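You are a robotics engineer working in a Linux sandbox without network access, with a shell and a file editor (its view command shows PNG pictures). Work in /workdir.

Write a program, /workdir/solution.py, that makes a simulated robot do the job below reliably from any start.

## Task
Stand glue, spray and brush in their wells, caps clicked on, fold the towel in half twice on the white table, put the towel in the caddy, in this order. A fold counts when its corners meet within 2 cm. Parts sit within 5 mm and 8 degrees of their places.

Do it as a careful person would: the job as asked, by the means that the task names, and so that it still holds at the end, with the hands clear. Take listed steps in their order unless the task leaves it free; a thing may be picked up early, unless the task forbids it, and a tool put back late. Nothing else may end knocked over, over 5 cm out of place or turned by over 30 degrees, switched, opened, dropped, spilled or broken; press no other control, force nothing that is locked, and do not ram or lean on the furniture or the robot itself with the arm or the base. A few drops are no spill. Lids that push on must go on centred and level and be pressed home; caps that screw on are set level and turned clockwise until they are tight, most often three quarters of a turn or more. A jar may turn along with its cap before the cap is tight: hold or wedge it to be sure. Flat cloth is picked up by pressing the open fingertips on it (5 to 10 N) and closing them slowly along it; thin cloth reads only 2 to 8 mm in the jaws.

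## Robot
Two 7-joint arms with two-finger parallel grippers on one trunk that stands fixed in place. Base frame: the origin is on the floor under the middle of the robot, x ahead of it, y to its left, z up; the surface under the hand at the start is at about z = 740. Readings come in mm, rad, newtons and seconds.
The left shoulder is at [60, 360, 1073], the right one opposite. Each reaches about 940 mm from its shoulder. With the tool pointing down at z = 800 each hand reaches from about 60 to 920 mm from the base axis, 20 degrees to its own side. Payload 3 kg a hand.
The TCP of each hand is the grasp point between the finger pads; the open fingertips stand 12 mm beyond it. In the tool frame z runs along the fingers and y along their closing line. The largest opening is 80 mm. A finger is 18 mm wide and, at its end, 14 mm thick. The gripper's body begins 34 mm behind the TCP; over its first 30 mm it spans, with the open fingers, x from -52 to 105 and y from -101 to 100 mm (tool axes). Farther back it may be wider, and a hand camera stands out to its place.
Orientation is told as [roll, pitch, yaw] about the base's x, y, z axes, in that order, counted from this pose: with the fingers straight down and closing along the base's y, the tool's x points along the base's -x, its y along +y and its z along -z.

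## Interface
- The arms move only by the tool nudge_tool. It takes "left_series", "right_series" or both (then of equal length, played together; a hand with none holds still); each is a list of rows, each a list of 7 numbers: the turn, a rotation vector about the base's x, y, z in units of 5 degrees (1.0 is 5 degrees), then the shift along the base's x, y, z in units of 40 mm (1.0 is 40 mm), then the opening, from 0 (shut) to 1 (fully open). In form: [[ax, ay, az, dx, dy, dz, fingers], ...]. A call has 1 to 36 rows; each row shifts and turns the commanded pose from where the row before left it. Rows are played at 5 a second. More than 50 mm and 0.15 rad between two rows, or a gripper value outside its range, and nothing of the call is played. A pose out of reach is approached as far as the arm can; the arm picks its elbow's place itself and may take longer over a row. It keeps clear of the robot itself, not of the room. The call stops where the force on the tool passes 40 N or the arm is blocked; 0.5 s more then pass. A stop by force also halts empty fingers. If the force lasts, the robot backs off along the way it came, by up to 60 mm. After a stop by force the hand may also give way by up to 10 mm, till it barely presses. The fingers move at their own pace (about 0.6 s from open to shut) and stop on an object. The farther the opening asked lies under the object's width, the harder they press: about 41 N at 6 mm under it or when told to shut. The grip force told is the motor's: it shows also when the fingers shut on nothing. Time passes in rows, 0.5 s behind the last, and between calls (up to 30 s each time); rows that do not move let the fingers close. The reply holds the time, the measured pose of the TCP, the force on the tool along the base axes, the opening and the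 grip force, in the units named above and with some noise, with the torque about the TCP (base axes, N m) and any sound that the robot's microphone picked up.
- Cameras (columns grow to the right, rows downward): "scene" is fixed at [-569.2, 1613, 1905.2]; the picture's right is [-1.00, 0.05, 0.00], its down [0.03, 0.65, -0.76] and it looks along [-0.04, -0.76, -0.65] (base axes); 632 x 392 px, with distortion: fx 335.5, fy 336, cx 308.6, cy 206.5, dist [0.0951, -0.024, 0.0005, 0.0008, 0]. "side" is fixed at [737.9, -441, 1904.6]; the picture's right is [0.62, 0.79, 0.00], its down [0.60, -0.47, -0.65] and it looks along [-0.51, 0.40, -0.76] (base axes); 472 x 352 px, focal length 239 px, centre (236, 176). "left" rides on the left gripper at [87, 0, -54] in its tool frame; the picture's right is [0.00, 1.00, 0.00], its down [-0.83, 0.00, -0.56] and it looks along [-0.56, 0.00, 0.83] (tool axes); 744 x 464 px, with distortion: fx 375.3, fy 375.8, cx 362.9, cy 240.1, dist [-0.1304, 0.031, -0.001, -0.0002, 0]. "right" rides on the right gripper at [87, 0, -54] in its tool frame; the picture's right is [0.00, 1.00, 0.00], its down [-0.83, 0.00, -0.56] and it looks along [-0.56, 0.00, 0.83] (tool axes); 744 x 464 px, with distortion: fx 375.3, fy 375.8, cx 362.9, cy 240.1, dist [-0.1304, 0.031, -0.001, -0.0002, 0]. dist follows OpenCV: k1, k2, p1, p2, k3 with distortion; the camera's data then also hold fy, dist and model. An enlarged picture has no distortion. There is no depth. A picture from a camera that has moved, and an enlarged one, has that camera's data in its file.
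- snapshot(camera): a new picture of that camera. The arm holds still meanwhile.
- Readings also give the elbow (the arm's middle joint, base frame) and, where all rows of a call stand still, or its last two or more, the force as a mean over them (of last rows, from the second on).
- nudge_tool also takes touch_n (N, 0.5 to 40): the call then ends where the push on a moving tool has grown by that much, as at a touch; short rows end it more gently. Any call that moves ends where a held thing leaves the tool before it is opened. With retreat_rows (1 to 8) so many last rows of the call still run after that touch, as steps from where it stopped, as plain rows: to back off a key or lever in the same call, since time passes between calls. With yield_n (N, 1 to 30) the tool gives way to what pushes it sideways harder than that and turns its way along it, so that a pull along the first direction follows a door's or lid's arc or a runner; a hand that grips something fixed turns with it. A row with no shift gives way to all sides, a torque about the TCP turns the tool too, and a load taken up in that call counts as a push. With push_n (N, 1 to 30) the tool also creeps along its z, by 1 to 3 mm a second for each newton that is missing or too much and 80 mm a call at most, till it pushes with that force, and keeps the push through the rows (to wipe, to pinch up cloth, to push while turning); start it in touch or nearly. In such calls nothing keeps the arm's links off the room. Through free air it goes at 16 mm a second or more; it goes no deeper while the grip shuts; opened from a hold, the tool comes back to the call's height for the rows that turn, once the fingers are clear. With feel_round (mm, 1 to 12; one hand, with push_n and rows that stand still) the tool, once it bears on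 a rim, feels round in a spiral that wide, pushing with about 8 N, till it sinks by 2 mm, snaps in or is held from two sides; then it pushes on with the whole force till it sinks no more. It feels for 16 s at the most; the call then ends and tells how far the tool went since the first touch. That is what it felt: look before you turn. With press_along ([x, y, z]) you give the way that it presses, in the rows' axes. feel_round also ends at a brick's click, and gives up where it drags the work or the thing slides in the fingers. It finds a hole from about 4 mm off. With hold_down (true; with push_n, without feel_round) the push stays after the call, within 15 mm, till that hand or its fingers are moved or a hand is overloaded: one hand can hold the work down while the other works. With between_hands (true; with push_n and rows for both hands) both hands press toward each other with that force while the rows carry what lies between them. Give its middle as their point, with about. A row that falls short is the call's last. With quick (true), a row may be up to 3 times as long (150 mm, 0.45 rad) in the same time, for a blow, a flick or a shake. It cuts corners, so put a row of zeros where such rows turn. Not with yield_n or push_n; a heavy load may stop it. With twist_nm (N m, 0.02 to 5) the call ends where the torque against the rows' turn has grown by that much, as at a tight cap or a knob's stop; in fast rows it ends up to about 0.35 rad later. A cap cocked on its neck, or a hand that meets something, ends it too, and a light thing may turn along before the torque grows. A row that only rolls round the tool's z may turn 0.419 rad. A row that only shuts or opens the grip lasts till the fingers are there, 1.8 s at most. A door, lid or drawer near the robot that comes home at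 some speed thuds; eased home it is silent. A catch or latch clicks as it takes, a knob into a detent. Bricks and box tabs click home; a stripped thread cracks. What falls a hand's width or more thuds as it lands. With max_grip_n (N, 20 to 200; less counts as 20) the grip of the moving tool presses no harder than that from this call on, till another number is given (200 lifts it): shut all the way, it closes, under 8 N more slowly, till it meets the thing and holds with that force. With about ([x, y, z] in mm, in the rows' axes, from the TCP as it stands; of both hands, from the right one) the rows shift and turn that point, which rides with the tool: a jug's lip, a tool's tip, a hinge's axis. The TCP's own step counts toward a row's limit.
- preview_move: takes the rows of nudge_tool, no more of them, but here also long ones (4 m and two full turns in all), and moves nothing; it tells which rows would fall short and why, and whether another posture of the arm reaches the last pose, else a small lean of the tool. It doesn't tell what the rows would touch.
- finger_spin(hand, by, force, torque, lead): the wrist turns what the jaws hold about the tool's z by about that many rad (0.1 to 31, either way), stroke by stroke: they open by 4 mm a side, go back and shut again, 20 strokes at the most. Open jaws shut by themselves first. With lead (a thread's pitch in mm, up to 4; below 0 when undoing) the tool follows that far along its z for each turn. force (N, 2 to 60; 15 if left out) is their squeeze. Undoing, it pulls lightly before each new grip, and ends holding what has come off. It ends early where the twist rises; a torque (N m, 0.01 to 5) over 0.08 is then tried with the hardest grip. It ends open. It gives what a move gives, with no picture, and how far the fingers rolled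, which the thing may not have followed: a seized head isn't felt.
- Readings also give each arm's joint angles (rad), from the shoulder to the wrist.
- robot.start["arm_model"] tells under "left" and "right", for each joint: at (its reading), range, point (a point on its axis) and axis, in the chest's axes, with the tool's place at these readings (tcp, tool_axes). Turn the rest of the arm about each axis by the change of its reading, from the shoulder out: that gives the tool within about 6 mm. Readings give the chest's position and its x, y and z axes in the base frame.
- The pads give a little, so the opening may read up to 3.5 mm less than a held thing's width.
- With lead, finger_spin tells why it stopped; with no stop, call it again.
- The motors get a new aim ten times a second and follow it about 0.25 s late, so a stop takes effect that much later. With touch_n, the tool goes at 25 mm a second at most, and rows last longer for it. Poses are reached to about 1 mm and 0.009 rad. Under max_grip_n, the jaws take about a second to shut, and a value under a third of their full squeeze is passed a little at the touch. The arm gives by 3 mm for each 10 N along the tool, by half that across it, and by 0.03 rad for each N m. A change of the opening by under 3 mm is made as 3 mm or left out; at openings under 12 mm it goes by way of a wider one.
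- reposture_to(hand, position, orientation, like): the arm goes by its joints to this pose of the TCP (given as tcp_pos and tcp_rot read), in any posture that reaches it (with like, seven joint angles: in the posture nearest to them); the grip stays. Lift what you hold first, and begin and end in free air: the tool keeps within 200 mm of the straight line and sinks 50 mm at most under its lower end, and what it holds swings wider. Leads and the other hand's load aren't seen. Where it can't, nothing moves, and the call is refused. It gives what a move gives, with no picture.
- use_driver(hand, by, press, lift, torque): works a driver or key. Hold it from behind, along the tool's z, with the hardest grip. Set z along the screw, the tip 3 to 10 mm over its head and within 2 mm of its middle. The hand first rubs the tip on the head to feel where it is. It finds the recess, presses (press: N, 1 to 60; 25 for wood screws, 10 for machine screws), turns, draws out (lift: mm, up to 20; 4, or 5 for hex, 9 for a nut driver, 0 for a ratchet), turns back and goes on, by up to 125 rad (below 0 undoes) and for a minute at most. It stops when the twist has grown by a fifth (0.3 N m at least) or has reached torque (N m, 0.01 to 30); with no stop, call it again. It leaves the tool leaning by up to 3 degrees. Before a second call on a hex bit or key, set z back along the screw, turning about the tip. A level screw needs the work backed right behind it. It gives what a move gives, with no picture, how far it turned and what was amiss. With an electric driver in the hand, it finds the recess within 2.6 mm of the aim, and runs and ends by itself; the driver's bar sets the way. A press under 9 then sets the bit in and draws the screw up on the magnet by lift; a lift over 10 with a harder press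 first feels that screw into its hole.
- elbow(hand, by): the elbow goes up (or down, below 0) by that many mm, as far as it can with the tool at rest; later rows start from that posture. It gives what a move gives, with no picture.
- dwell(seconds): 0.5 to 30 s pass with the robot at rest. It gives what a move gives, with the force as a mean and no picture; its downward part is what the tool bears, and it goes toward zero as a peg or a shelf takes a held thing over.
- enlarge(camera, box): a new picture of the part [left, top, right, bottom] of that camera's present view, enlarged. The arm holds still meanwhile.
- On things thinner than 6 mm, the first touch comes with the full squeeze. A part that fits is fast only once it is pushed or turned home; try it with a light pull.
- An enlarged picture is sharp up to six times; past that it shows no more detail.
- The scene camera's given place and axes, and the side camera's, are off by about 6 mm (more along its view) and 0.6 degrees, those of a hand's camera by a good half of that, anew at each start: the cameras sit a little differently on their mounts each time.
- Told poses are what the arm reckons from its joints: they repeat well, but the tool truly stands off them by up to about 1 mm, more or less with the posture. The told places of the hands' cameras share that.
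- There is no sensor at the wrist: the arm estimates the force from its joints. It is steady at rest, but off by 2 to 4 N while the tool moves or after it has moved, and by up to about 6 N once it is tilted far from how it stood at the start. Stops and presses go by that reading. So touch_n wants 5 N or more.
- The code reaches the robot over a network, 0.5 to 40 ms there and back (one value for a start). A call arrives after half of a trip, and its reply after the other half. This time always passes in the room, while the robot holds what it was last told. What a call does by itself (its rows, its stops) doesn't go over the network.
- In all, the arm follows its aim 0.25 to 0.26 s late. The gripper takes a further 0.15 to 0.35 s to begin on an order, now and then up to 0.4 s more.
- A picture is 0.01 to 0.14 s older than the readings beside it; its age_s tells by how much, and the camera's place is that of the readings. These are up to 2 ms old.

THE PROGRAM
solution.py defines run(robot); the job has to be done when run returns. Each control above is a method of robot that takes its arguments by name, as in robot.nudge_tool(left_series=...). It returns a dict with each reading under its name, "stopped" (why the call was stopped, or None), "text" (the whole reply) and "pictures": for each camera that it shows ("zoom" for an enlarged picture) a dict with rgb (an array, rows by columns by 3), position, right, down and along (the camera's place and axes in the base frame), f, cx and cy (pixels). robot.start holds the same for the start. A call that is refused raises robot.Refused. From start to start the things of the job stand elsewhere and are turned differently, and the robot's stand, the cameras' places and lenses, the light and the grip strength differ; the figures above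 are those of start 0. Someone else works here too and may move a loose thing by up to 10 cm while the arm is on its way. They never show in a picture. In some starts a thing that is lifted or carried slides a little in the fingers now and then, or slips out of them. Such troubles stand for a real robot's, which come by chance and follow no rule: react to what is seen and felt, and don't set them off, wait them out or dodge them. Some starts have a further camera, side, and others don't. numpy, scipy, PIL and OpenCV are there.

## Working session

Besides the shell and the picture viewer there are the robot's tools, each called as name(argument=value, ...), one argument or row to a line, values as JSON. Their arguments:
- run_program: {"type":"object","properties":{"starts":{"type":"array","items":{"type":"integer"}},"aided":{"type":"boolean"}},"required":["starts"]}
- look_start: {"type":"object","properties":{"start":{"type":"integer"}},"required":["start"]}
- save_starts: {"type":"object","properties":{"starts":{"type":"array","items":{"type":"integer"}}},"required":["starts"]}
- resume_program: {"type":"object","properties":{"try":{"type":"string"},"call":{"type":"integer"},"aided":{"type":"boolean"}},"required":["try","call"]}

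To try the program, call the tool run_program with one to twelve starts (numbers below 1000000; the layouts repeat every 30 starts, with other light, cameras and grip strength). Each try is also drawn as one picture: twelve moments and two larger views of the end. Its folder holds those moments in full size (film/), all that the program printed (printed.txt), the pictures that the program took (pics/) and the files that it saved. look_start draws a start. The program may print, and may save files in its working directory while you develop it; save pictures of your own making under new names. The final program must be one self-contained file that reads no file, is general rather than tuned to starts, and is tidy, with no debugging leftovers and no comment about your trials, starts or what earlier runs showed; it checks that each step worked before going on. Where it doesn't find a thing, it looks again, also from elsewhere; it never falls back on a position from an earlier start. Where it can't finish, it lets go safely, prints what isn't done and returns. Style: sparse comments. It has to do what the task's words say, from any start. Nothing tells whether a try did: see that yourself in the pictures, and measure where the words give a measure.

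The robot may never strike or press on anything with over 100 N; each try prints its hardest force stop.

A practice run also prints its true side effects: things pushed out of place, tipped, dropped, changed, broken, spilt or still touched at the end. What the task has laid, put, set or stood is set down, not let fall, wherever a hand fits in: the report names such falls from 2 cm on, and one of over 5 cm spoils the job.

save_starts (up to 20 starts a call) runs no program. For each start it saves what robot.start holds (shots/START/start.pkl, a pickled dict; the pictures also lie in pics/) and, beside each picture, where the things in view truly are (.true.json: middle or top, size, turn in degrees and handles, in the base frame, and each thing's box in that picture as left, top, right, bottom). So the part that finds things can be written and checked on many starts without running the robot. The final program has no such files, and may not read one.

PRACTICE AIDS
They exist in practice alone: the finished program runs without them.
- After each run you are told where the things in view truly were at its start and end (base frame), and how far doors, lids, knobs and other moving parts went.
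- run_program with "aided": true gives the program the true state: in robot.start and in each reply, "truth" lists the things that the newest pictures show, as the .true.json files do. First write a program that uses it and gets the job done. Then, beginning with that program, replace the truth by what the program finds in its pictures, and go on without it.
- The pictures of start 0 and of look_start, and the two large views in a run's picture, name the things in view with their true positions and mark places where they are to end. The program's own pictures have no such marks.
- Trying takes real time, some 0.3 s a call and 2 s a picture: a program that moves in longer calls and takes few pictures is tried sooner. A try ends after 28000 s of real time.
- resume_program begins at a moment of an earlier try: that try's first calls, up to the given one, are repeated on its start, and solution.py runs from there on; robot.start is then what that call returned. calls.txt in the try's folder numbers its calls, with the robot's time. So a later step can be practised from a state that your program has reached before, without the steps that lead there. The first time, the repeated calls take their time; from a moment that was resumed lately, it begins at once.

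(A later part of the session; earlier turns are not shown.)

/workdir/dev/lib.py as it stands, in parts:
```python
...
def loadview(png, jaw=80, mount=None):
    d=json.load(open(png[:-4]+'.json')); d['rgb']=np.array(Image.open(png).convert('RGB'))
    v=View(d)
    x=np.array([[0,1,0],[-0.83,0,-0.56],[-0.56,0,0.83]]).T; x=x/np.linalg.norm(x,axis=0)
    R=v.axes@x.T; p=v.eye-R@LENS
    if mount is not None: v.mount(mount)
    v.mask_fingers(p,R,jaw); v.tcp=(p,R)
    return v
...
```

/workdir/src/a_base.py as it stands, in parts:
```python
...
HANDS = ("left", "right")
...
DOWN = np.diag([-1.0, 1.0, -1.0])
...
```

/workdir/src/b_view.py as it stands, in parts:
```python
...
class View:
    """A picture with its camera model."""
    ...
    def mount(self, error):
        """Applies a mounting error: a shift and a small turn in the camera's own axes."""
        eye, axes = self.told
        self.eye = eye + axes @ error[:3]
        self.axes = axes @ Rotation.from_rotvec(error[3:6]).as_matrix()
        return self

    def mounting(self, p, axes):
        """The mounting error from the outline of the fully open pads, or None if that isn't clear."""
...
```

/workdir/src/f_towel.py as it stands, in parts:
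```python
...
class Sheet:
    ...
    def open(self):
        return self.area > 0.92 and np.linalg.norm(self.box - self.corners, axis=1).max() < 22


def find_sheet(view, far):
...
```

View /workdir/view/s.png

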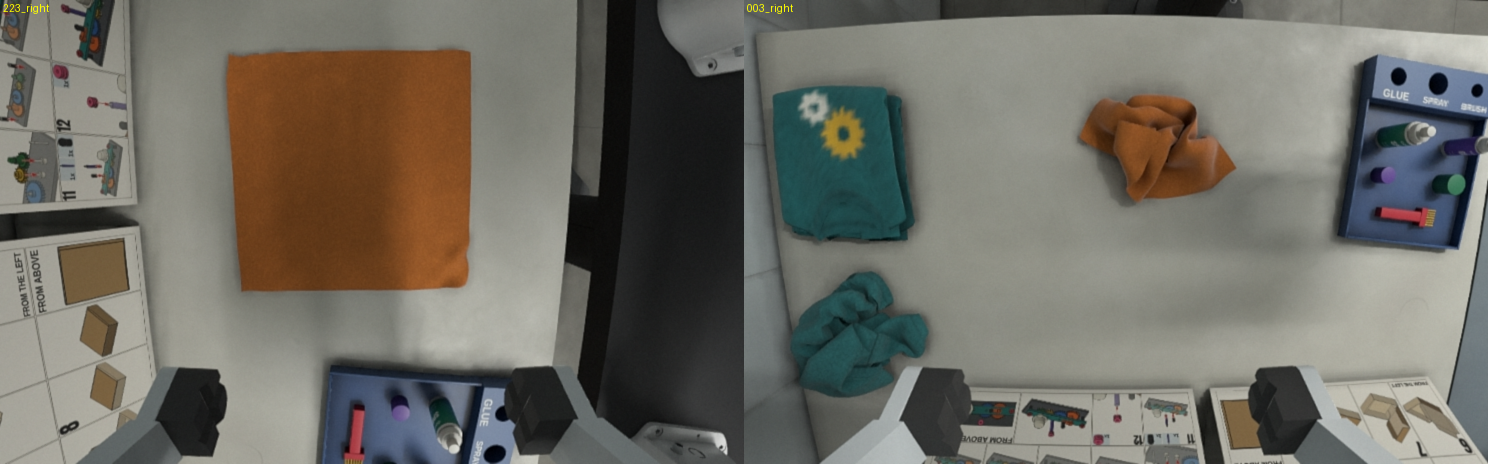

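```bash
cd /workdir && head -8 runs/034_start9/log.txt | cut -c1-200; cat > /tmp/m.py <<'E'
exec(open('/workdir/dev/lib.py').read())
for f in sorted(glob.glob(f'/workdir/runs/034_start9/pics/*_right.png'))[:2]:
    v=loadview(f); o=v.open.copy(); v.open[:]=True; e=v.mounting(*v.tcp); v.open=o; print(f[-14:],v.tcp[0],e, json.load(open(f[:-4]+'.json')).get('age_s'))
    for m in (e,np.zeros(6)):
        if m is None: continue
        s=find_sheet(v.mount(m),900); print(s.area,s.sides,s.middle)
for st in (0,1,2,9):
    s=pickle.load(open(f'/workdir/shots/{st}/start.pkl','rb'))
    for h in HANDS:
        v=View(s['pictures'][h]); A=Rotation.from_euler('xyz',s[h+'_tcp_rot']).as_matrix()@DOWN
        print(st,h,A.T@(v.eye-s[h+'_tcp_pos']),np.round((A.T@v.axes)[:,2],4).tolist())
E
python3 /tmp/m.py
```

```text
#1 dwell w0.6 t352.0 | L [430.0, 281.4, 1000.7] r[0, 1, -90] F[-0.8, 1.1, 0.3] w80.0 g0 | R [527.0, -62.6, 1154.9] r[0, 25, 90] F[0.6, -1.3, 1.6] w80.0 g0
#2 snapshot w0.6 {'camera': 'scene'}
#3 nudge_tool w0.6 t353.0 | R [529.9, -53.3, 1153.8] r[0, 25, 90] F[0.5, -0.9, 1.5] w80.0 g0
#4 snapshot w0.7 {'camera': 'right'}
   own [[392, -279, 741], [702, -275, 748], [694, 36, 753], [388, 28, 741]] open 1.0 top 753.0 {}
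SHEET 1 area 1.04 [322. 325.] [ 542. -131.] [9. 5. 6. 7.]
#4 preview_move w0.5 every row is in reach
  pair 1.02
/219_right.png [ 527.16  -63.22 1154.63] [-0.62 -4.34  1.82  0.    0.    0.  ] 0.024
0.9825951121189216 [313.6346230467816, 316.2782655516694] [ 546.01 -124.8     0.  ]
0.993519778281683 [315.1033126912088, 317.70597705734997] [ 546.3  -120.09    0.  ]
/223_right.png [ 529.42  -53.2  1153.48] [-0.61 -4.34  1.8   0.    0.    0.  ] 0.041
0.9852859662383472 [314.4004239241837, 316.90337738977587] [ 546.25 -123.64    0.  ]
0.9945779793398841 [316.07800633523874, 318.51995507023435] [ 546.47 -119.15    0.  ]
0 left [ 86.2    0.59 -53.5 ] [-0.562, 0.0005, 0.8271]
0 right [ 86.1    0.18 -53.57] [-0.5607, 0.0002, 0.828]
1 left [ 87.3  -0.3 -53.9] [-0.5617, -0.0014, 0.8273]
1 right [ 87.35   0.11 -53.11] [-0.563, -0.0015, 0.8265]
2 left [ 87.3   -0.45 -53.6 ] [-0.5631, 0.0012, 0.8264]
2 right [ 86.79   0.77 -53.27] [-0.5625, -0.0005, 0.8268]
9 left [ 86.4   -0.74 -53.6 ] [-0.5613, 0.0007, 0.8276]
9 right [ 86.9   -0.33 -53.5 ] [-0.5619, -0.0009, 0.8272]
```

```bash
cd /workdir; ls; ls src dev dev/old; wc -l src/*.py; cat src/a_base.py
```

```text
dev
pics
runs
shots
solution.py
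src
start0
view
dev:
an33.py
an33b.py
base0.py
cal0.py
dbg.py
e1.py
e10.py
e11.py
e12.py
e13.py
e14.py
e15.py
e16.py
e17.py
e18.py
e19.py
e2.py
e20.py
e21.py
e22.py
e23.py
e24.py
e25.py
e3.py
e4.py
e5.py
e6.py
e7.py
e8.py
e9.py
fit0.py
fit1.py
fit2.py
fit3.py
last.sh
layout.py
layout2.py
lg.sh
lib.py
mk.sh
mont.py
old
rect.py
sm.py
t1.py
tips.py
tops.py
truth0.py
tw.py
tw2.py

dev/old:
a_base.py
b_view.py
c_things.py
d_stow.py
d_stow_v1.py
f_towel_v1.py

src:
a_base.py
b_view.py
c_things.py
d_bench.py
f_towel.py
  248 src/a_base.py
  145 src/b_view.py
  298 src/c_things.py
   85 src/d_bench.py
  282 src/f_towel.py
 1058 total
"""Stow glue, spray and brush in the caddy, fold the towel twice and lay it in the tray."""
import functools
import itertools
import math
import re

import cv2
import numpy as np
from scipy import ndimage
from scipy.optimize import least_squares
from scipy.spatial import cKDTree
from scipy.spatial.transform import Rotation

HANDS = ("left", "right")
SIDE = {"left": 1.0, "right": -1.0}
OTHER = {"left": "right", "right": "left"}
DOWN = np.diag([-1.0, 1.0, -1.0])
UP = np.array([0.0, 0.0, 1.0])
TABLE = 740.0
TIP = 12.0
FULL = 80.0
LENS = np.array([87.0, 0.0, -54.0])


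class Failed(Exception):
    """A step that could not be brought about."""


# ---------------------------------------------------------------- geometry

def vec(*v):
    return np.array(v, float)


def norm(v):
    return float(np.linalg.norm(v))


def unit(v):
    return np.asarray(v, float) / max(norm(v), 1e-9)


def at(p, z):
    return vec(p[0], p[1], z)


def heading(v):
    return math.degrees(math.atan2(v[1], v[0]))


def toward(degrees):
    return vec(math.cos(math.radians(degrees)), math.sin(math.radians(degrees)), 0)


def wrap(degrees, period=360.0):
    return (degrees + period / 2) % period - period / 2


def turn(axis, degrees):
    return Rotation.from_rotvec(unit(axis) * degrees, degrees=True).as_matrix()


def tool(yaw=0.0, tilt=0.0, roll=0.0):
    """Tool axes; a positive tilt swings the fingers toward the camera's side."""
    return Rotation.from_euler("xyz", [roll, tilt, yaw], degrees=True).as_matrix() @ DOWN


def twist(a, b):
    return Rotation.from_matrix(b @ a.T).as_rotvec()


def spun(rotvec):
    return Rotation.from_rotvec(rotvec).as_matrix()


def shoulder(h):
    return vec(60, 360 * SIDE[h], 1073)


def angles(h, p, axes):
    """Yaw, tilt and roll of a tool, the yaw counted within the range of that hand's wrist."""
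    roll, tilt, yaw = Rotation.from_matrix(axes @ DOWN).as_euler("xyz", degrees=True)
    middle = heading(p - shoulder(h)) - 45 * SIDE[h]
    return vec(middle + wrap(yaw - middle), tilt, roll)


def stretch(h, p, axes):
    """How far the wrist has to be from the shoulder for this pose."""
    flange = p - 210 * axes[:, 2] - shoulder(h)
    along = flange @ axes[:, 2]
    return math.hypot(norm(flange - along * axes[:, 2]) - 88, along)


def within_reach(h, p, axes):
    middle = heading(p - shoulder(h)) - 45 * SIDE[h]
    return 218 < stretch(h, p, axes) < 692 and abs(angles(h, p, axes)[0] - middle) < 155


def sweep(h, start, end):
    """Poses that lead from one pose to another the way round that the wrist allows."""
    a, b = angles(h, *start), angles(h, *end)
    count = max(1, math.ceil(max(abs(b - a)) / 40))
    return [(start[0] + f * (end[0] - start[0]), tool(*(a + f * (b - a)))) for f in np.linspace(0, 1, count + 1)[1:]]


def climb(score, start, steps, rounds):
    """Pattern search for the best score; the steps are halved after each round."""
    best, top = vec(*start), score(vec(*start))
    for moves in (np.diag(steps) / 2 ** k for k in range(rounds)):
        for _ in range(12):
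            value, trial = max(((score(best + m), best + m) for m in (*moves, *-moves)), key=lambda t: t[0])
            if value <= top:
                break
            top, best = value, trial
    return best, top


# ---------------------------------------------------------------- motion

class Rig:
    """Absolute, straight moves on top of the robot's relative rows."""

    def __init__(self, robot):
        self.robot = robot
        self.read = robot.start
        self.aim, self.clicks = {}, 0
        self.jaw = {h: min(FULL, self.width(h)) for h in HANDS}
        self.mount = {}
        for h in HANDS:
            self.sync(h)

    def pos(self, h):
        return vec(*self.read[h + "_tcp_pos"])

    def axes(self, h):
        return Rotation.from_euler("xyz", self.read[h + "_tcp_rot"]).as_matrix() @ DOWN

    def width(self, h):
        return float(self.read[h + "_gripper_width"])

    def force(self, h):
        return vec(*self.read[h + "_wrist_force"])

    def joints(self, h):
        return vec(*self.read[h + "_joint angles"])

    def sync(self, h):
        self.aim[h] = (self.pos(h), self.axes(h))

    def call(self, name, **args):
        reply = getattr(self.robot, name)(**args)
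        if "left_tcp_pos" in reply:
            self.read = reply
        self.clicks += len(re.findall("heard:.*(?:snap|click)", reply["text"]))
        return reply

    def rows(self, legs, speed, spin):
        """Rows for legs of the form {hand: (position, axes, opening)}; None keeps a value."""
        hands = [h for h in HANDS if any(h in leg for leg in legs)]
        state = {h: (*self.aim[h], self.jaw[h]) for h in hands}
        rows = {h: [] for h in hands}
        for leg in legs:
            count, goal = leg.get("rows", 1), {}
            for h in hands:
                wish = (*leg.get(h, ()), None, None, None)
                goal[h] = tuple(old if new is None else new for old, new in zip(state[h], wish))
                count = max(count, math.ceil(norm(goal[h][0] - state[h][0]) * 5 / leg.get("speed", speed) - 1e-6),
                            math.ceil(norm(twist(state[h][1], goal[h][1])) / spin - 1e-6))
            for h in hands:
                step = [*np.degrees(twist(state[h][1], goal[h][1])) / (5 * count),
                        *(goal[h][0] - state[h][0]) / (40 * count)]
                jaws = np.linspace(state[h][2], goal[h][2], count + 1)[1:] if leg.get("slow") else [goal[h][2]] * count
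                rows[h] += [[*map(float, step), float(np.clip(j / FULL, 0, 1))] for j in jaws]
            state = goal
        return rows

    def play(self, legs, speed=230.0, spin=0.145, **options):
        """Runs the legs; returns why they were stopped, or None."""
        rows = self.rows(legs, speed, spin)
        total = len(next(iter(rows.values())))
        size = math.ceil(total / math.ceil(total / 36))
        for first in range(0, total, size):
            part = {h: r[first:first + size] for h, r in rows.items()}
            reply = self.call("nudge_tool", **{h + "_series": r for h, r in part.items()}, **options)
            stop = reply["stopped"] or ("out of reach" if "hand out of reach" in reply["text"] else None)
            for h, r in part.items():
                p, axes = self.aim[h]
                for row in r:
                    p = p + 40 * vec(*row[3:6])
                    axes = Rotation.from_rotvec(5 * vec(*row[:3]), degrees=True).as_matrix() @ axes
                self.aim[h] = (p, axes)
                self.jaw[h] = FULL * (r[0] if stop else r[-1])[6]
                if norm(p - self.pos(h)) > 8 and not stop and "push_n" not in options: log('NOTE desync', h, (p - self.pos(h)).round())
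                if stop or "push_n" in options or norm(p - self.pos(h)) > 8:
                    self.sync(h)
            if stop:
                return stop
        return None

    def move(self, h, p=None, axes=None, jaw=None, **options):
        return self.play([{h: (p, axes, jaw)}], **options)

    def shift(self, h, by, **options):
        return self.move(h, self.aim[h][0] + by, **options)

    def grip(self, h, jaw, **options):
        self.play([{h: (None, None, jaw)}], **options)
        return self.width(h)

    def wait(self, seconds):
        self.call("dwell", seconds=seconds)

    def can(self, legs):
        """Whether the arms could play the legs."""
        rows = self.rows(legs, 1e5, 10)
        try:
            return "every row is in reach" in self.call("preview_move", **{h + "_series": r for h, r in rows.items()})["text"]
        except self.robot.Refused:
            return False

    def reaches(self, h, poses):
        return self.can([{h: pose} for pose in poses])

    def route(self, h, start, end, height):
        """Up to a height, across and down."""
        over = [(at(p, max(p[2], height)), axes) for p, axes in (start, end)]
        poses = [over[0], *sweep(h, *over), end]
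        return [b for a, b in zip([start, *poses], poses) if norm(a[0] - b[0]) + norm(twist(a[1], b[1])) > 1e-4] or [end]

    def travel(self, h, p, axes, jaw=None, height=910.0, **options):
        legs = [{h: pose} for pose in self.route(h, self.aim[h], (p, axes), height)]
        legs[min(1, len(legs) - 1)][h] += (jaw,)
        stop = self.play(legs, **options)
        if stop:
            self.shift(h, 30 * UP, speed=60)
            raise Failed(f"the {h} hand was stopped on its way: {stop}")

    def park(self, h):
        self.travel(h, vec(330, 560 * SIDE[h], 1020), tool(), FULL)

    def look(self, h):
        view = View(self.call("snapshot", camera=h)["pictures"][h])
        if h not in self.mount and self.width(h) > FULL - 1:
            error = view.mounting(self.pos(h), self.axes(h))
            if error is not None:
                self.mount[h] = error
        view.mount(self.mount.get(h, np.zeros(6))).mask_fingers(self.pos(h), self.axes(h), self.width(h))
        return view
```

```bash
cd /workdir; cat src/b_view.py src/c_things.py src/d_bench.py
```

```text
# ---------------------------------------------------------------- pictures

class View:
    """A picture with its camera model."""

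    def __init__(self, picture):
        self.rgb = np.ascontiguousarray(picture["rgb"][..., :3], dtype=np.uint8)
        self.told = (vec(*picture["position"]),
                     Rotation.from_matrix(np.array([picture[k] for k in ("right", "down", "along")]).T).as_matrix())
        self.eye, self.axes = self.told
        self.lens = np.array([[picture["f"], 0, picture["cx"]], [0, picture.get("fy", picture["f"]), picture["cy"]], [0, 0, 1]])
        self.dist = vec(*picture.get("dist", [0] * 5))
        self.open = np.ones(self.rgb.shape[:2], bool)
        self.image = balanced(self.rgb)
        self.tones = tones(self.image)

    def mask_fingers(self, p, axes, opening):
        gap = max(opening / 2 - 2.5, 0)
        (left, v), (right, _) = self.project(p + np.array([[11, -gap, 13], [11, gap, 13]]) @ axes.T).astype(int)
        self.open[max(v - 4, 0):, :left + 1] = self.open[max(v - 4, 0):, right:] = False

    def mount(self, error):
        """Applies a mounting error: a shift and a small turn in the camera's own axes."""
        eye, axes = self.told
        self.eye = eye + axes @ error[:3]
        self.axes = axes @ Rotation.from_rotvec(error[3:6]).as_matrix()
        return self

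    def mounting(self, p, axes):
        """The mounting error from the outline of the fully open pads, or None if that isn't clear."""
        own = np.array([(6.7, s * (40 + d), 11.4, 0, -1) for s in (-1, 1) for d in (2, 3.5, 5, 6.5, 8)]
                       + [(x, s * 40, z, -s, 0) for s in (-1, 1)
                          for x, z in ((-4.4, 11.4), (-5.6, 10.9), (-6.5, 10.2), (-7.1, 9.2), (-7.6, 8.1))])
        points, normals = p + own[:, :3] @ axes.T, own[:, 3:]
        spread = vec(2.2, 2.2, 4.2, 0.0035, 0.0035, 0.0035)
        light = np.log(self.image.max(2) + 0.05)

        def contrast(shift):
            pixels = self.mount(vec(*shift, 0, 0, 0)).project(points)
            inner, outer = (ndimage.map_coordinates(light, (pixels + d * normals).T[::-1], order=1) for d in (-5, 5))
            return np.minimum(outer - inner, 0.5).sum()

        shifts = itertools.product(range(-10, 11, 2), range(-10, 11, 2), range(-16, 17, 4))
        q = vec(*max(shifts, key=contrast), 0, 0, 0) / spread
        for reach in (8, 4):
            edges, found, _ = self.edges(self.mount(q * spread).project(points), normals, reach, rising=True)

            def misfit(z):
                return np.sum((self.mount(z * spread).project(points) - edges) * normals, 1)[found]

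            q = least_squares(lambda z: np.r_[2 * np.arcsinh(misfit(z)), z], q).x
        return q * spread if np.sum(abs(misfit(q)) < 0.8) >= 18 else None

    def project(self, points):
        q = (np.asarray(points, float) - self.eye) @ self.axes
        depth = np.maximum(q[..., 2], 1e-3)
        x, y = np.clip(q[..., 0] / depth, -2, 2), np.clip(q[..., 1] / depth, -2, 2)
        k1, k2, p1, p2, k3 = self.dist
        r = x * x + y * y
        gain = 1 + r * (k1 + r * (k2 + r * k3))
        u = x * gain + 2 * p1 * x * y + p2 * (r + 2 * x * x)
        v = y * gain + p1 * (r + 2 * y * y) + 2 * p2 * x * y
        return np.stack([self.lens[0, 0] * u + self.lens[0, 2], self.lens[1, 1] * v + self.lens[1, 2]], -1)

    def rays(self, pixels):
        pixels = np.asarray(pixels, float).reshape(-1, 1, 2)
        flat = cv2.undistortPointsIter(pixels, self.lens, self.dist, None, None, (cv2.TERM_CRITERIA_COUNT, 20, 0))
        return np.c_[flat.reshape(-1, 2), np.ones(len(flat))] @ self.axes.T

    def on_level(self, pixels, z):
        rays = self.rays(pixels)
        return self.eye + rays * ((z - self.eye[2]) / rays[:, 2:])

    def sample(self, image, points, outside=0):
        uv = self.project(points).astype(np.float32)
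        return cv2.remap(image, uv[..., 0], uv[..., 1], cv2.INTER_LINEAR, borderValue=outside)

    def edges(self, pixels, normals, reach, hidden=None, rising=False):
        """The sharpest edge near each pixel along its normal, and whether there is one."""
        steps = np.arange(-reach - 2, reach + 2.01, 0.25)
        grid = (pixels[:, None] + normals[:, None] * steps[:, None]).astype(np.float32)
        profile = cv2.remap(np.sqrt(self.image), grid[..., 0], grid[..., 1], cv2.INTER_CUBIC)
        slope = 4 * ndimage.gaussian_filter1d(profile, 3, axis=1, order=1)[:, 8:-8]
        sharp = slope.sum(2) / 3 ** 0.5 if rising else np.linalg.norm(slope, axis=2)
        best = sharp.argmax(1)
        clear = (self.open if hidden is None else self.open & ~hidden).astype(np.uint8)
        seen = cv2.remap(clear, grid[..., 0], grid[..., 1], cv2.INTER_NEAREST).all(1)
        found = seen & (best > 0) & (best < sharp.shape[1] - 1) & (sharp.max(1) > 0.025)
        return pixels + normals * steps[8:-8][best][:, None], found, seen


class Chart:
    """A level grid on the table: rows run along x, columns along y."""

    def __init__(self, low, high, cell):
        self.low, self.cell = vec(*low[:2]), cell
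        self.x, self.y = np.meshgrid(np.arange(low[0], high[0], cell), np.arange(low[1], high[1], cell), indexing="ij")

    def points(self, z):
        return np.dstack([self.x, self.y, np.full(self.x.shape, z)])

    def place(self, contour):
        return self.low + self.cell * np.asarray(contour, float).reshape(-1, 2)[:, ::-1]

    def index(self, places):
        return np.round((np.asarray(places)[..., :2] - self.low) / self.cell).astype(int)


def balanced(rgb):
    """The picture with its bright, dull parts (the table) made neutral grey of level 1."""
    image = rgb.astype(np.float32)
    top, low = image.max(2), image.min(2)
    dull = (top - low < 0.3 * top) & (top < 250)
    if dull.sum() < 500:
        return image / 160
    bright = dull & (top >= np.percentile(top[dull], 55))
    return image / np.median(image[bright], axis=0)


def tones(image):
    """Masks of the colours that matter."""
    r, g, b = np.moveaxis(cv2.GaussianBlur(image, (0, 0), 0.7), -1, 0) + 0.01
    top, low = np.maximum.reduce([r, g, b]), np.minimum.reduce([r, g, b])
    return {
        "blue": (b > 1.45 * r) & (b > 1.2 * g) & (g > 1.1 * r),
        "purple": (r > 1.06 * g) & (b > 1.35 * g) & (b > 1.1 * r),
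        "green": (g > 1.5 * r) & (g > 0.95 * b),
        "red": (r > 1.9 * g) & (r > 1.6 * b) & (g < 1.2 * b),
        "yellow": (g > 1.3 * b) & (g > 0.55 * r) & (g < 1.1 * r),
        "orange": (b < 0.62 * r) & (g < 0.74 * r) & (g - b > 0.05 * r),
        "white": (low > 0.72 * top) & (top > 0.3),
    }


def blobs(mask, least):
    count, labels, stats, _ = cv2.connectedComponentsWithStats(mask.astype(np.uint8), connectivity=4)
    order = sorted(range(1, count), key=lambda k: -stats[k, cv2.CC_STAT_AREA])
    return [labels == k for k in order if stats[k, cv2.CC_STAT_AREA] >= least]


def outline(mask):
    contours, _ = cv2.findContours(mask.astype(np.uint8), cv2.RETR_EXTERNAL, cv2.CHAIN_APPROX_NONE)
    return max(contours, key=len).reshape(-1, 2)


# ---------------------------------------------------------------- the caddy

FLOOR, RIM, BLOCK = 744.0, 762.0, 772.0
WELLS = {"glue": (-70.0, 143.0, 13.5), "spray": (0.0, 143.0, 17.0), "brush": (70.0, 143.0, 10.4)}


def caddy_edges():
    """Points on the caddy's upper edges, their dark-to-bright normals, and which belong to wells."""
    rays = np.array([toward(a) for a in range(0, 360, 9)])
    points = [vec(x, y, BLOCK) + r * rays for x, y, r in WELLS.values()]
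    normals = [rays] * 3
    sides = [((-100, 170, BLOCK), (100, 170, BLOCK), 90, 30), ((-100, -110, RIM), (100, -110, RIM), -90, 20)]
    for x, out in ((110, 0), (-110, 180)):
        sides += [((x, 112, BLOCK), (x, 164, BLOCK), out, 10), ((x, -100, RIM), (x, 90, RIM), out, 20)]
    for a, b, out, count in sides:
        points.append(np.linspace(a, b, count))
        normals.append(np.tile(toward(out), (count, 1)))
    points = np.vstack(points)
    return points, np.vstack(normals), np.arange(len(points)) < 3 * len(rays)


class Caddy:
    """The caddy at x, y (the middle of its tray) and yaw; a fourth value lifts it."""

    POINTS, NORMALS, IN_WELL = caddy_edges()

    def __init__(self, pose):
        self.pose = vec(*pose[:3])
        self.origin, self.axes = vec(pose[0], pose[1], pose[3] if len(pose) > 3 else 0), turn(UP, pose[2])
        self.points, self.normals = self.place(self.POINTS), self.NORMALS @ self.axes.T

    def place(self, local):
        return np.asarray(local, float) @ self.axes.T + self.origin

    def well(self, name):
        return self.place((*WELLS[name][:2], FLOOR))

    def level(self, points, margin=0.0):
        """Height of the caddy or the table under the points."""
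        x, y, _ = np.moveaxis((points - self.origin) @ self.axes, -1, 0)
        inside = (abs(x) < 110 + margin) & (abs(y - 30) < 140 + margin)
        return np.select([~inside, y > 106 - margin, np.maximum(abs(x), abs(y)) > 104 - margin], [TABLE, BLOCK, RIM], FLOOR)

    def contrast(self, view, light, gap):
        rise = [view.sample(light, (self.points + d * self.normals)[None], np.nan)[0] for d in (-gap, gap)]
        return float(np.nan_to_num(np.clip(rise[1] - rise[0], -0.2, 0.7)).mean())

    def snapped(self, view):
        """The pose nearby that suits this picture best, as a first guess for its edges."""
        light = np.where(view.open, np.log(view.image.mean(2) + 0.05), np.nan).astype(np.float32)
        pose = vec(*self.pose, 0)
        for gap, steps in ((8, (4, 4, 2, 4)), (4, (2, 2, 1, 4)), (1.5, (1, 1, 0.5, 2))):
            pose, value = climb(lambda q: Caddy(q).contrast(view, light, gap), pose, steps, 2)
        return Caddy(pose), value

    def observe(self, view, reach, hidden=None):
        pixels = view.project(self.points)
        along = view.project(self.points + np.cross(UP, self.normals)) - pixels
        normals = along[:, ::-1] * (1, -1) / (np.linalg.norm(along, axis=1, keepdims=True) + 1e-9)
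        normals *= np.sign(np.sum(normals * (view.project(self.points + self.normals) - pixels), 1))[:, None]
        edges, found, seen = view.edges(pixels, normals, reach, hidden, rising=True)
        skyline = self.IN_WELL | (np.sum((view.eye - self.points) * self.normals, 1) < 0)
        return edges, normals, found & skyline, seen & skyline

    def misfit(self, view, observed):
        edges, normals, found, _ = observed
        return np.sum((view.project(self.points) - edges) * normals, 1)[found]

    def refined(self, view):
        """The caddy as this picture has it, or None if it isn't about here."""
        caddy = self.snapped(view)[0]
        for reach in (5, 3, 2):
            observed = caddy.observe(view, reach)
            fit = least_squares(lambda q: np.r_[Caddy(q).misfit(view, observed), 0.05 * (q - caddy.pose)], caddy.pose,
                                loss="cauchy", f_scale=0.2 * reach)
            caddy = Caddy(fit.x)
        good = np.sum(abs(caddy.misfit(view, observed)) < 1.2)
        return caddy if good > max(25, 0.3 * observed[3].sum()) else None

    def centred(self, view, name, hidden):
        """The caddy shifted so that one well fits a close picture, or None if the well isn't there."""
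        caddy, own = self, np.arange(len(self.points)) // 40 == list(WELLS).index(name)
        for reach in (8, 4, 2):
            edges, normals, found, seen = caddy.observe(view, reach, hidden)
            observed = edges, normals, found & own, seen
            fit = least_squares(lambda d: np.r_[Caddy(caddy.pose + (*d, 0)).misfit(view, observed), 0.3 * d], (0.0, 0.0),
                                loss="soft_l1", f_scale=0.2 * reach)
            caddy = Caddy(caddy.pose + (*fit.x, 0))
        good = np.sum(abs(caddy.misfit(view, observed)) < 1.2)
        log('  well', good, np.sum(seen & own), (caddy.pose - self.pose).round(1))
        return caddy if good >= max(10, 0.6 * np.sum(seen & own)) else None


def find_caddy(view):
    chart = Chart((100, -700), (950, 800), 2.0)
    blue = view.sample((view.tones["blue"] & view.open).astype(np.uint8), chart.points(RIM))
    for blob in blobs(cv2.morphologyEx(blue, cv2.MORPH_CLOSE, np.ones((5, 5))), 4000)[:2]:
        middle, _, angle = cv2.minAreaRect(chart.place(outline(blob)).astype(np.float32))
        guesses = [Caddy((*(middle - 30 * toward(yaw + 90)[:2]), yaw)) for yaw in angle + np.arange(0, 360, 90)]
        caddy, value = max((guess.snapped(view) for guess in guesses), key=lambda t: t[1])
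        if value > 0.3:
            return caddy
    return None


# ---------------------------------------------------------------- loose things

def drum(radius, low, high):
    return np.array([at(radius * toward(a), z) for z in (low, high) for a in range(0, 360, 10)])


def slab(width, depth, low, high):
    return np.array(list(itertools.product((-width / 2, width / 2), (-depth / 2, depth / 2), (low, high))), float)


# Convex parts stacked along z from the foot; the longest one gives a thing its colour.
PARTS = {
    "glue": [("white", drum(13, 1.4, 8.2)), ("purple", drum(13.35, 8.2, 61.5)), ("white", drum(13, 61.5, 64)),
             ("white", drum(10.6, 64, 77)), ("white", drum(9, 77, 83.5))],
    "spray": [("white", drum(16.5, 1.4, 8)), ("green", drum(16.85, 8, 65.4)), ("white", drum(16.5, 65.4, 70)),
              ("white", drum(13.5, 70, 81.4)), ("white", drum(7, 81.4, 96))],
    "brush": [("red", slab(15, 15.2, 0, 75)), ("red", slab(15.2, 29.6, 75, 86.7)), ("yellow", slab(11.5, 26.5, 86.7, 103))],
    "glue cap": [("purple", drum(13, 0, 26.8))],
    "spray cap": [("green", drum(16.4, 0, 32))],
}
SHOULDERS = {"glue": 64.0, "spray": 70.0}


class Thing:
    """A loose thing with its foot at p; the third of its axes runs up through it."""

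    def __init__(self, name, p, axes=None, parts=None):
        self.name, self.p, self.axes = name, p, np.eye(3) if axes is None else axes
        self.parts = parts or PARTS[name]
        self.colour, body = max(self.parts, key=lambda part: np.ptp(part[1][:, 2]))
        self.radius, self.middle = body[:, 1].max(), body[:, 2].mean()
        self.height = self.parts[-1][1][:, 2].max()

    def place(self, local):
        return np.asarray(local, float) @ self.axes.T + self.p

    def lean(self):
        return math.degrees(math.acos(np.clip(self.axes[2, 2], -1, 1)))

    def moved(self, by, pivot):
        spin = spun(by[3:])
        return Thing(self.name, pivot + by[:3] + spin @ (self.p - pivot), spin @ self.axes, self.parts)

    def carried(self, start, end):
        """Where it is once the hand that holds it has gone from one pose to another."""
        return self.moved(np.r_[end[0] - start[0], twist(start[1], end[1])], start[0])

    def discs(self):
        """Level discs (x, y, top, radius) that cover it from above."""
        rows = []
        for _, corners in self.parts:
            radius = np.hypot(corners[:, 0], corners[:, 1]).max()
            for z in np.linspace(corners[:, 2].min(), corners[:, 2].max(), 2 + int(np.ptp(corners[:, 2]) / 8)):
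                rows.append([*self.place((0, 0, z)) + UP * radius * math.sin(math.radians(self.lean())), radius])
        return np.array(rows)

    def hulls(self, view):
        """Colour, corners and their pixels for each part's outline, from the farthest part to the nearest."""
        eye = (view.eye - self.p) @ self.axes[:, 2]
        hulls = []
        for colour, corners in sorted(self.parts, key=lambda part: -max(part[1][:, 2].min() - eye, eye - part[1][:, 2].max())):
            pixels = view.project(self.place(corners))
            keep = cv2.convexHull(pixels.astype(np.float32), returnPoints=False)[:, 0]
            hulls.append((colour, corners[keep], pixels[keep]))
        return hulls

    def paint(self, view, hulls=None):
        """Each pixel's part, counted from 1 in the order of the hulls."""
        canvas = np.zeros(view.open.shape, np.uint8)
        for k, (_, _, pixels) in enumerate(hulls or self.hulls(view)):
            cv2.fillConvexPoly(canvas, np.round(16 * pixels).astype(np.int32), k + 1, shift=4)
        return canvas

    def match(self, view, hidden):
        """How many pixels speak for this pose, less those against it, and how many could."""
        hulls = self.hulls(view)
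        canvas = self.paint(view, hulls)
        u, v, w, h = cv2.boundingRect(canvas)
        box = np.s_[v:v + h, u:u + w]
        canvas = canvas[box] * (view.open[box] & ~hidden[box])
        score = most = 0.0
        # A glossy label loses its colour when it is seen along its length.
        facing = norm(np.cross(unit(view.eye - self.place((0, 0, self.middle))), self.axes[:, 2]))
        sure = np.clip(2.5 * facing - 0.6, 0.1, 1) if self.name in ("glue", "spray") else 1.0
        for k, (colour, _, _) in enumerate(hulls):
            hits = view.tones[colour][box][canvas == k + 1]
            gain, loss = {"white": (0.5, 0.7), "yellow": (1.0, 0.3)}.get(colour, (1.0, sure))
            score += gain * hits.sum() - loss * (~hits).sum()
            most += gain * (hits.sum() + min(loss / gain, 1) * (~hits).sum())
        return score, most

    def contour(self, view):
        """Own points, pixels and outward normals along the visible borders between colours."""
        hulls = self.hulls(view)
        canvas = self.paint(view, hulls)
        colours = np.array([""] + [hull[0] for hull in hulls])
        points, normals = [], []
        for k, (colour, corners, pixels) in enumerate(hulls):
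            for a, b, pa, pb in zip(corners, np.roll(corners, -1, 0), pixels, np.roll(pixels, -1, 0)):
                count = max(1, round(norm(pb - pa) / 4))
                normal = unit((pb - pa)[::-1] * (1, -1))
                normal *= np.sign(normal @ (pa - pixels.mean(0)))
                for f in (np.arange(count) + 0.5) / count:
                    inner, outer = (np.round(pa + f * (pb - pa) + d * normal).astype(int)[::-1] for d in (-1.5, 2))
                    if all((0 <= i).all() and (i < canvas.shape).all() for i in (inner, outer)):
                        beside = canvas[tuple(outer)]
                        if canvas[tuple(inner)] == k + 1 and beside <= k and colours[beside] != colour:
                            points.append(a + f * (b - a))
                            normals.append(normal)
        return np.reshape(points, (-1, 3)), np.reshape(normals, (-1, 2))

    def refined(self, view, moves, pivot, hidden=None, span=(-1, 200)):
        """The pose that fits the edges within a span of its height; each of the moves is a likely shift and turn."""
        q = np.zeros(len(moves))
        for reach in (5, 3, 2):
            now = self.moved(q @ moves, pivot)
            points, normals = now.contour(view)
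            within = (points[:, 2] > span[0]) & (points[:, 2] < span[1])
            if within.sum() < 8:
                break
            points, normals = points[within], normals[within]
            edges, found, _ = view.edges(view.project(now.place(points)), normals, reach, hidden)
            weight = 2 * math.sqrt(15 / max(found.sum(), 15))

            def misfit(z):
                pixels = view.project(self.moved(z @ moves, pivot).place(points))
                return np.r_[weight * np.arcsinh(np.sum((pixels - edges) * normals, 1)[found]), z]

            q = least_squares(misfit, q).x
        return self.moved(q @ moves, pivot)


def agreement(thing, views, hidden):
    score, most = np.sum([thing.match(view, mask) for view, mask in zip(views, hidden)], 0)
    return score / max(most, 150)


def covered(view, things):
    mask = np.zeros(view.open.shape, np.uint8)
    for thing in things:
        mask |= thing.paint(view)
    return cv2.dilate(mask, np.ones((5, 5))) > 0


def stowed(name, caddy, capped=False, yaw=0.0):
    """What shows of a thing that stands in its well."""
    parts = [(colour, np.maximum(corners, (-99, -99, BLOCK - FLOOR))) for colour, corners in PARTS[name]
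             if corners[:, 2].max() > BLOCK - FLOOR and not (capped and corners[:, 2].max() > SHOULDERS[name])]
    if capped:
        parts += [(colour, corners + SHOULDERS[name] * UP) for colour, corners in PARTS[name + " cap"]]
    return Thing(name, caddy.well(name), turn(UP, yaw), parts)


def resting(name, caddy, q):
    """A thing whose coloured middle is over q: upright, or lying with its top toward q[2]."""
    thing = Thing(name, at(q, 0))
    ground = float(caddy.level(thing.p))
    if len(q) == 2:
        sunk = name in WELLS and any(norm(at(caddy.well(w), 0) - thing.p) < 6 for w in WELLS)
        return Thing(name, at(q, FLOOR if sunk else ground))
    along = toward(q[2])
    ground = TABLE if ground == TABLE else FLOOR
    return Thing(name, at(q, ground + thing.radius) - thing.middle * along,
                 np.column_stack([UP, np.cross(along, UP), along]))


def find_thing(name, views, caddy, others):
    """The resting pose that suits the views best, or None."""
    hidden = [covered(view, others) for view in views]
    model = Thing(name, np.zeros(3))

    def score(q):
        thing = resting(name, caddy, q)
        return sum(thing.match(view, mask)[0] for view, mask in zip(views, hidden))

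    starts = []
    for view, mask in zip(views, hidden):
        for blob in blobs(view.tones[model.colour] & view.open & ~mask, 120)[:6]:
            pixel = np.argwhere(blob).mean(0)[::-1]
            upright, flat = (view.on_level(pixel, FLOOR + z)[0, :2] for z in (model.middle, model.radius))
            if norm(flat - caddy.pose[:2]) < 450:
                along = max(range(0, 360, 15), key=lambda a: score([*flat, a]))
                for a in (along, along + 180):
                    starts.append(max(([*flat + d * toward(a)[:2], a] for d in range(-20, 21, 5)), key=score))
                starts += [upright] * (name != "brush")
    fits = [climb(score, q, (4, 4, 10)[:len(q)], 3) for q in sorted(starts, key=score)[-6:]]
    if not fits:
        return None
    q, _ = max(fits, key=lambda fit: fit[1] * (1.04 if len(fit[0]) == 2 else 1))
    thing = resting(name, caddy, q)
    return thing if agreement(thing, views, hidden) > 0.45 else None


# ---------------------------------------------------------------- the table and what is on it

ORDER = ("glue", "spray", "brush", "glue cap", "spray cap")


@functools.cache
def hand_points(opening):
    """Points on the skin of the fingers, gripper, camera and wrist, in the tool's axes."""
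    near = opening / 2
    boxes = [(-32, 32, -101, 101, -105, -34), (-53, -30, -19, 19, -82, -43), (30, 105, -22, 22, -80, -40),
             (-50, 50, -50, 50, -260, -105)]
    for s in (-1, 1):
        boxes += [(-9, 9, s * near, s * (near + 14), -10, TIP), (-11, 11, s * near, s * (near + 27), -34, -10)]
    points = []
    for box in boxes:
        lines = [np.linspace(a, b, 2 + int(abs(b - a) / 14)) for a, b in zip(box[::2], box[1::2])]
        grid = np.stack(np.meshgrid(*lines, indexing="ij"), -1)
        skin = np.ones(grid.shape[:3], bool)
        skin[1:-1, 1:-1, 1:-1] = False
        points.append(grid[skin])
    return np.vstack(points)


def table_limits(view):
    """The table's near edge and where other things begin on its far and right sides, or None."""
    light = cv2.GaussianBlur(np.log(view.image.mean(2) + 0.05), (0, 0), 1.2)
    smooth = cv2.erode(((np.hypot(*np.gradient(light)) < 0.025) & view.tones["white"] & view.open).astype(np.uint8), None)
    chart = Chart(view.eye[:2] - (350, 600), view.eye[:2] + (550, 300), 4.0)
    level = chart.points(TABLE)
    found = blobs(cv2.morphologyEx(view.sample(smooth, level), cv2.MORPH_OPEN, np.ones((3, 3))), 10000)
    if not found:
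        return None
    bare = found[0]
    ahead = np.where(bare, chart.x, np.nan)[:, (abs(chart.y[0] - view.eye[1]) < 80) & bare.any(0)]
    near, far = np.median(np.nanmin(ahead, 0)) - 5, np.median(np.nanmax(ahead, 0)) + 5
    towel = ndimage.binary_dilation(view.sample(view.tones["orange"].astype(np.uint8), level), iterations=8)
    unseen = ndimage.binary_dilation(view.sample(view.open.astype(np.uint8), level) == 0, iterations=4)
    taken = ndimage.binary_opening(~bare & ~towel & ~unseen, iterations=3) & (abs(chart.x - near - 220) < 180)
    right = chart.y[taken & (chart.y < view.eye[1] - 120)].max(initial=chart.y.min())
    return (near, far, right) if far - near > 450 else None


class Bench:
    """What is known of the table, the caddy and its things."""

    def __init__(self, rig):
        self.rig, self.caddy = rig, None
        self.near = self.far = self.right = None
        self.done, self.loose = set(), {}

    def standing(self):
        return {name: stowed(name, self.caddy, name + " cap" in self.done) for name in WELLS if name in self.done}

    def things(self, but=None):
        return [thing for name, thing in (self.standing() | self.loose).items() if name != but]

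    def headroom(self, points, things, margin=3.0):
        """How far the points stay above whatever is under them."""
        under = np.maximum.reduce([self.caddy.level(points, margin), 825 * (points[:, 1] < self.right + margin),
                                   np.minimum(TABLE + 1.4 * (points[:, 0] + margin - self.far), 1015)])
        low = points[:, 2] < 900
        if things and low.any():
            discs = np.vstack([thing.discs() for thing in things])
            over = np.linalg.norm(points[low, None, :2] - discs[:, :2], axis=2) < discs[:, 3] + margin + 5
            under[low] = np.maximum(under[low], (over * discs[:, 2]).max(1))
        return float((points[:, 2] - under).min())

    def room(self, pose, opening, things, margin=3.0):
        return self.headroom(pose[0] + hand_points(opening) @ pose[1].T, things, margin)

    def overlook(self, h, p, height, yaw):
        """A picture from straight above a place."""
        axes = tool(yaw, 25)
        self.rig.travel(h, at(p, TABLE + height) - axes @ LENS, axes, FULL, height=880)
        return self.rig.look(h)

    def measure_table(self):
        for x, y in ((490, -230), (450, -300), (560, -150)):
            limits = table_limits(self.overlook("right", (x, y), 580, 0))
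            if limits:
                self.near, self.far, self.right = limits
                return
        raise Failed("the table was not found")
```

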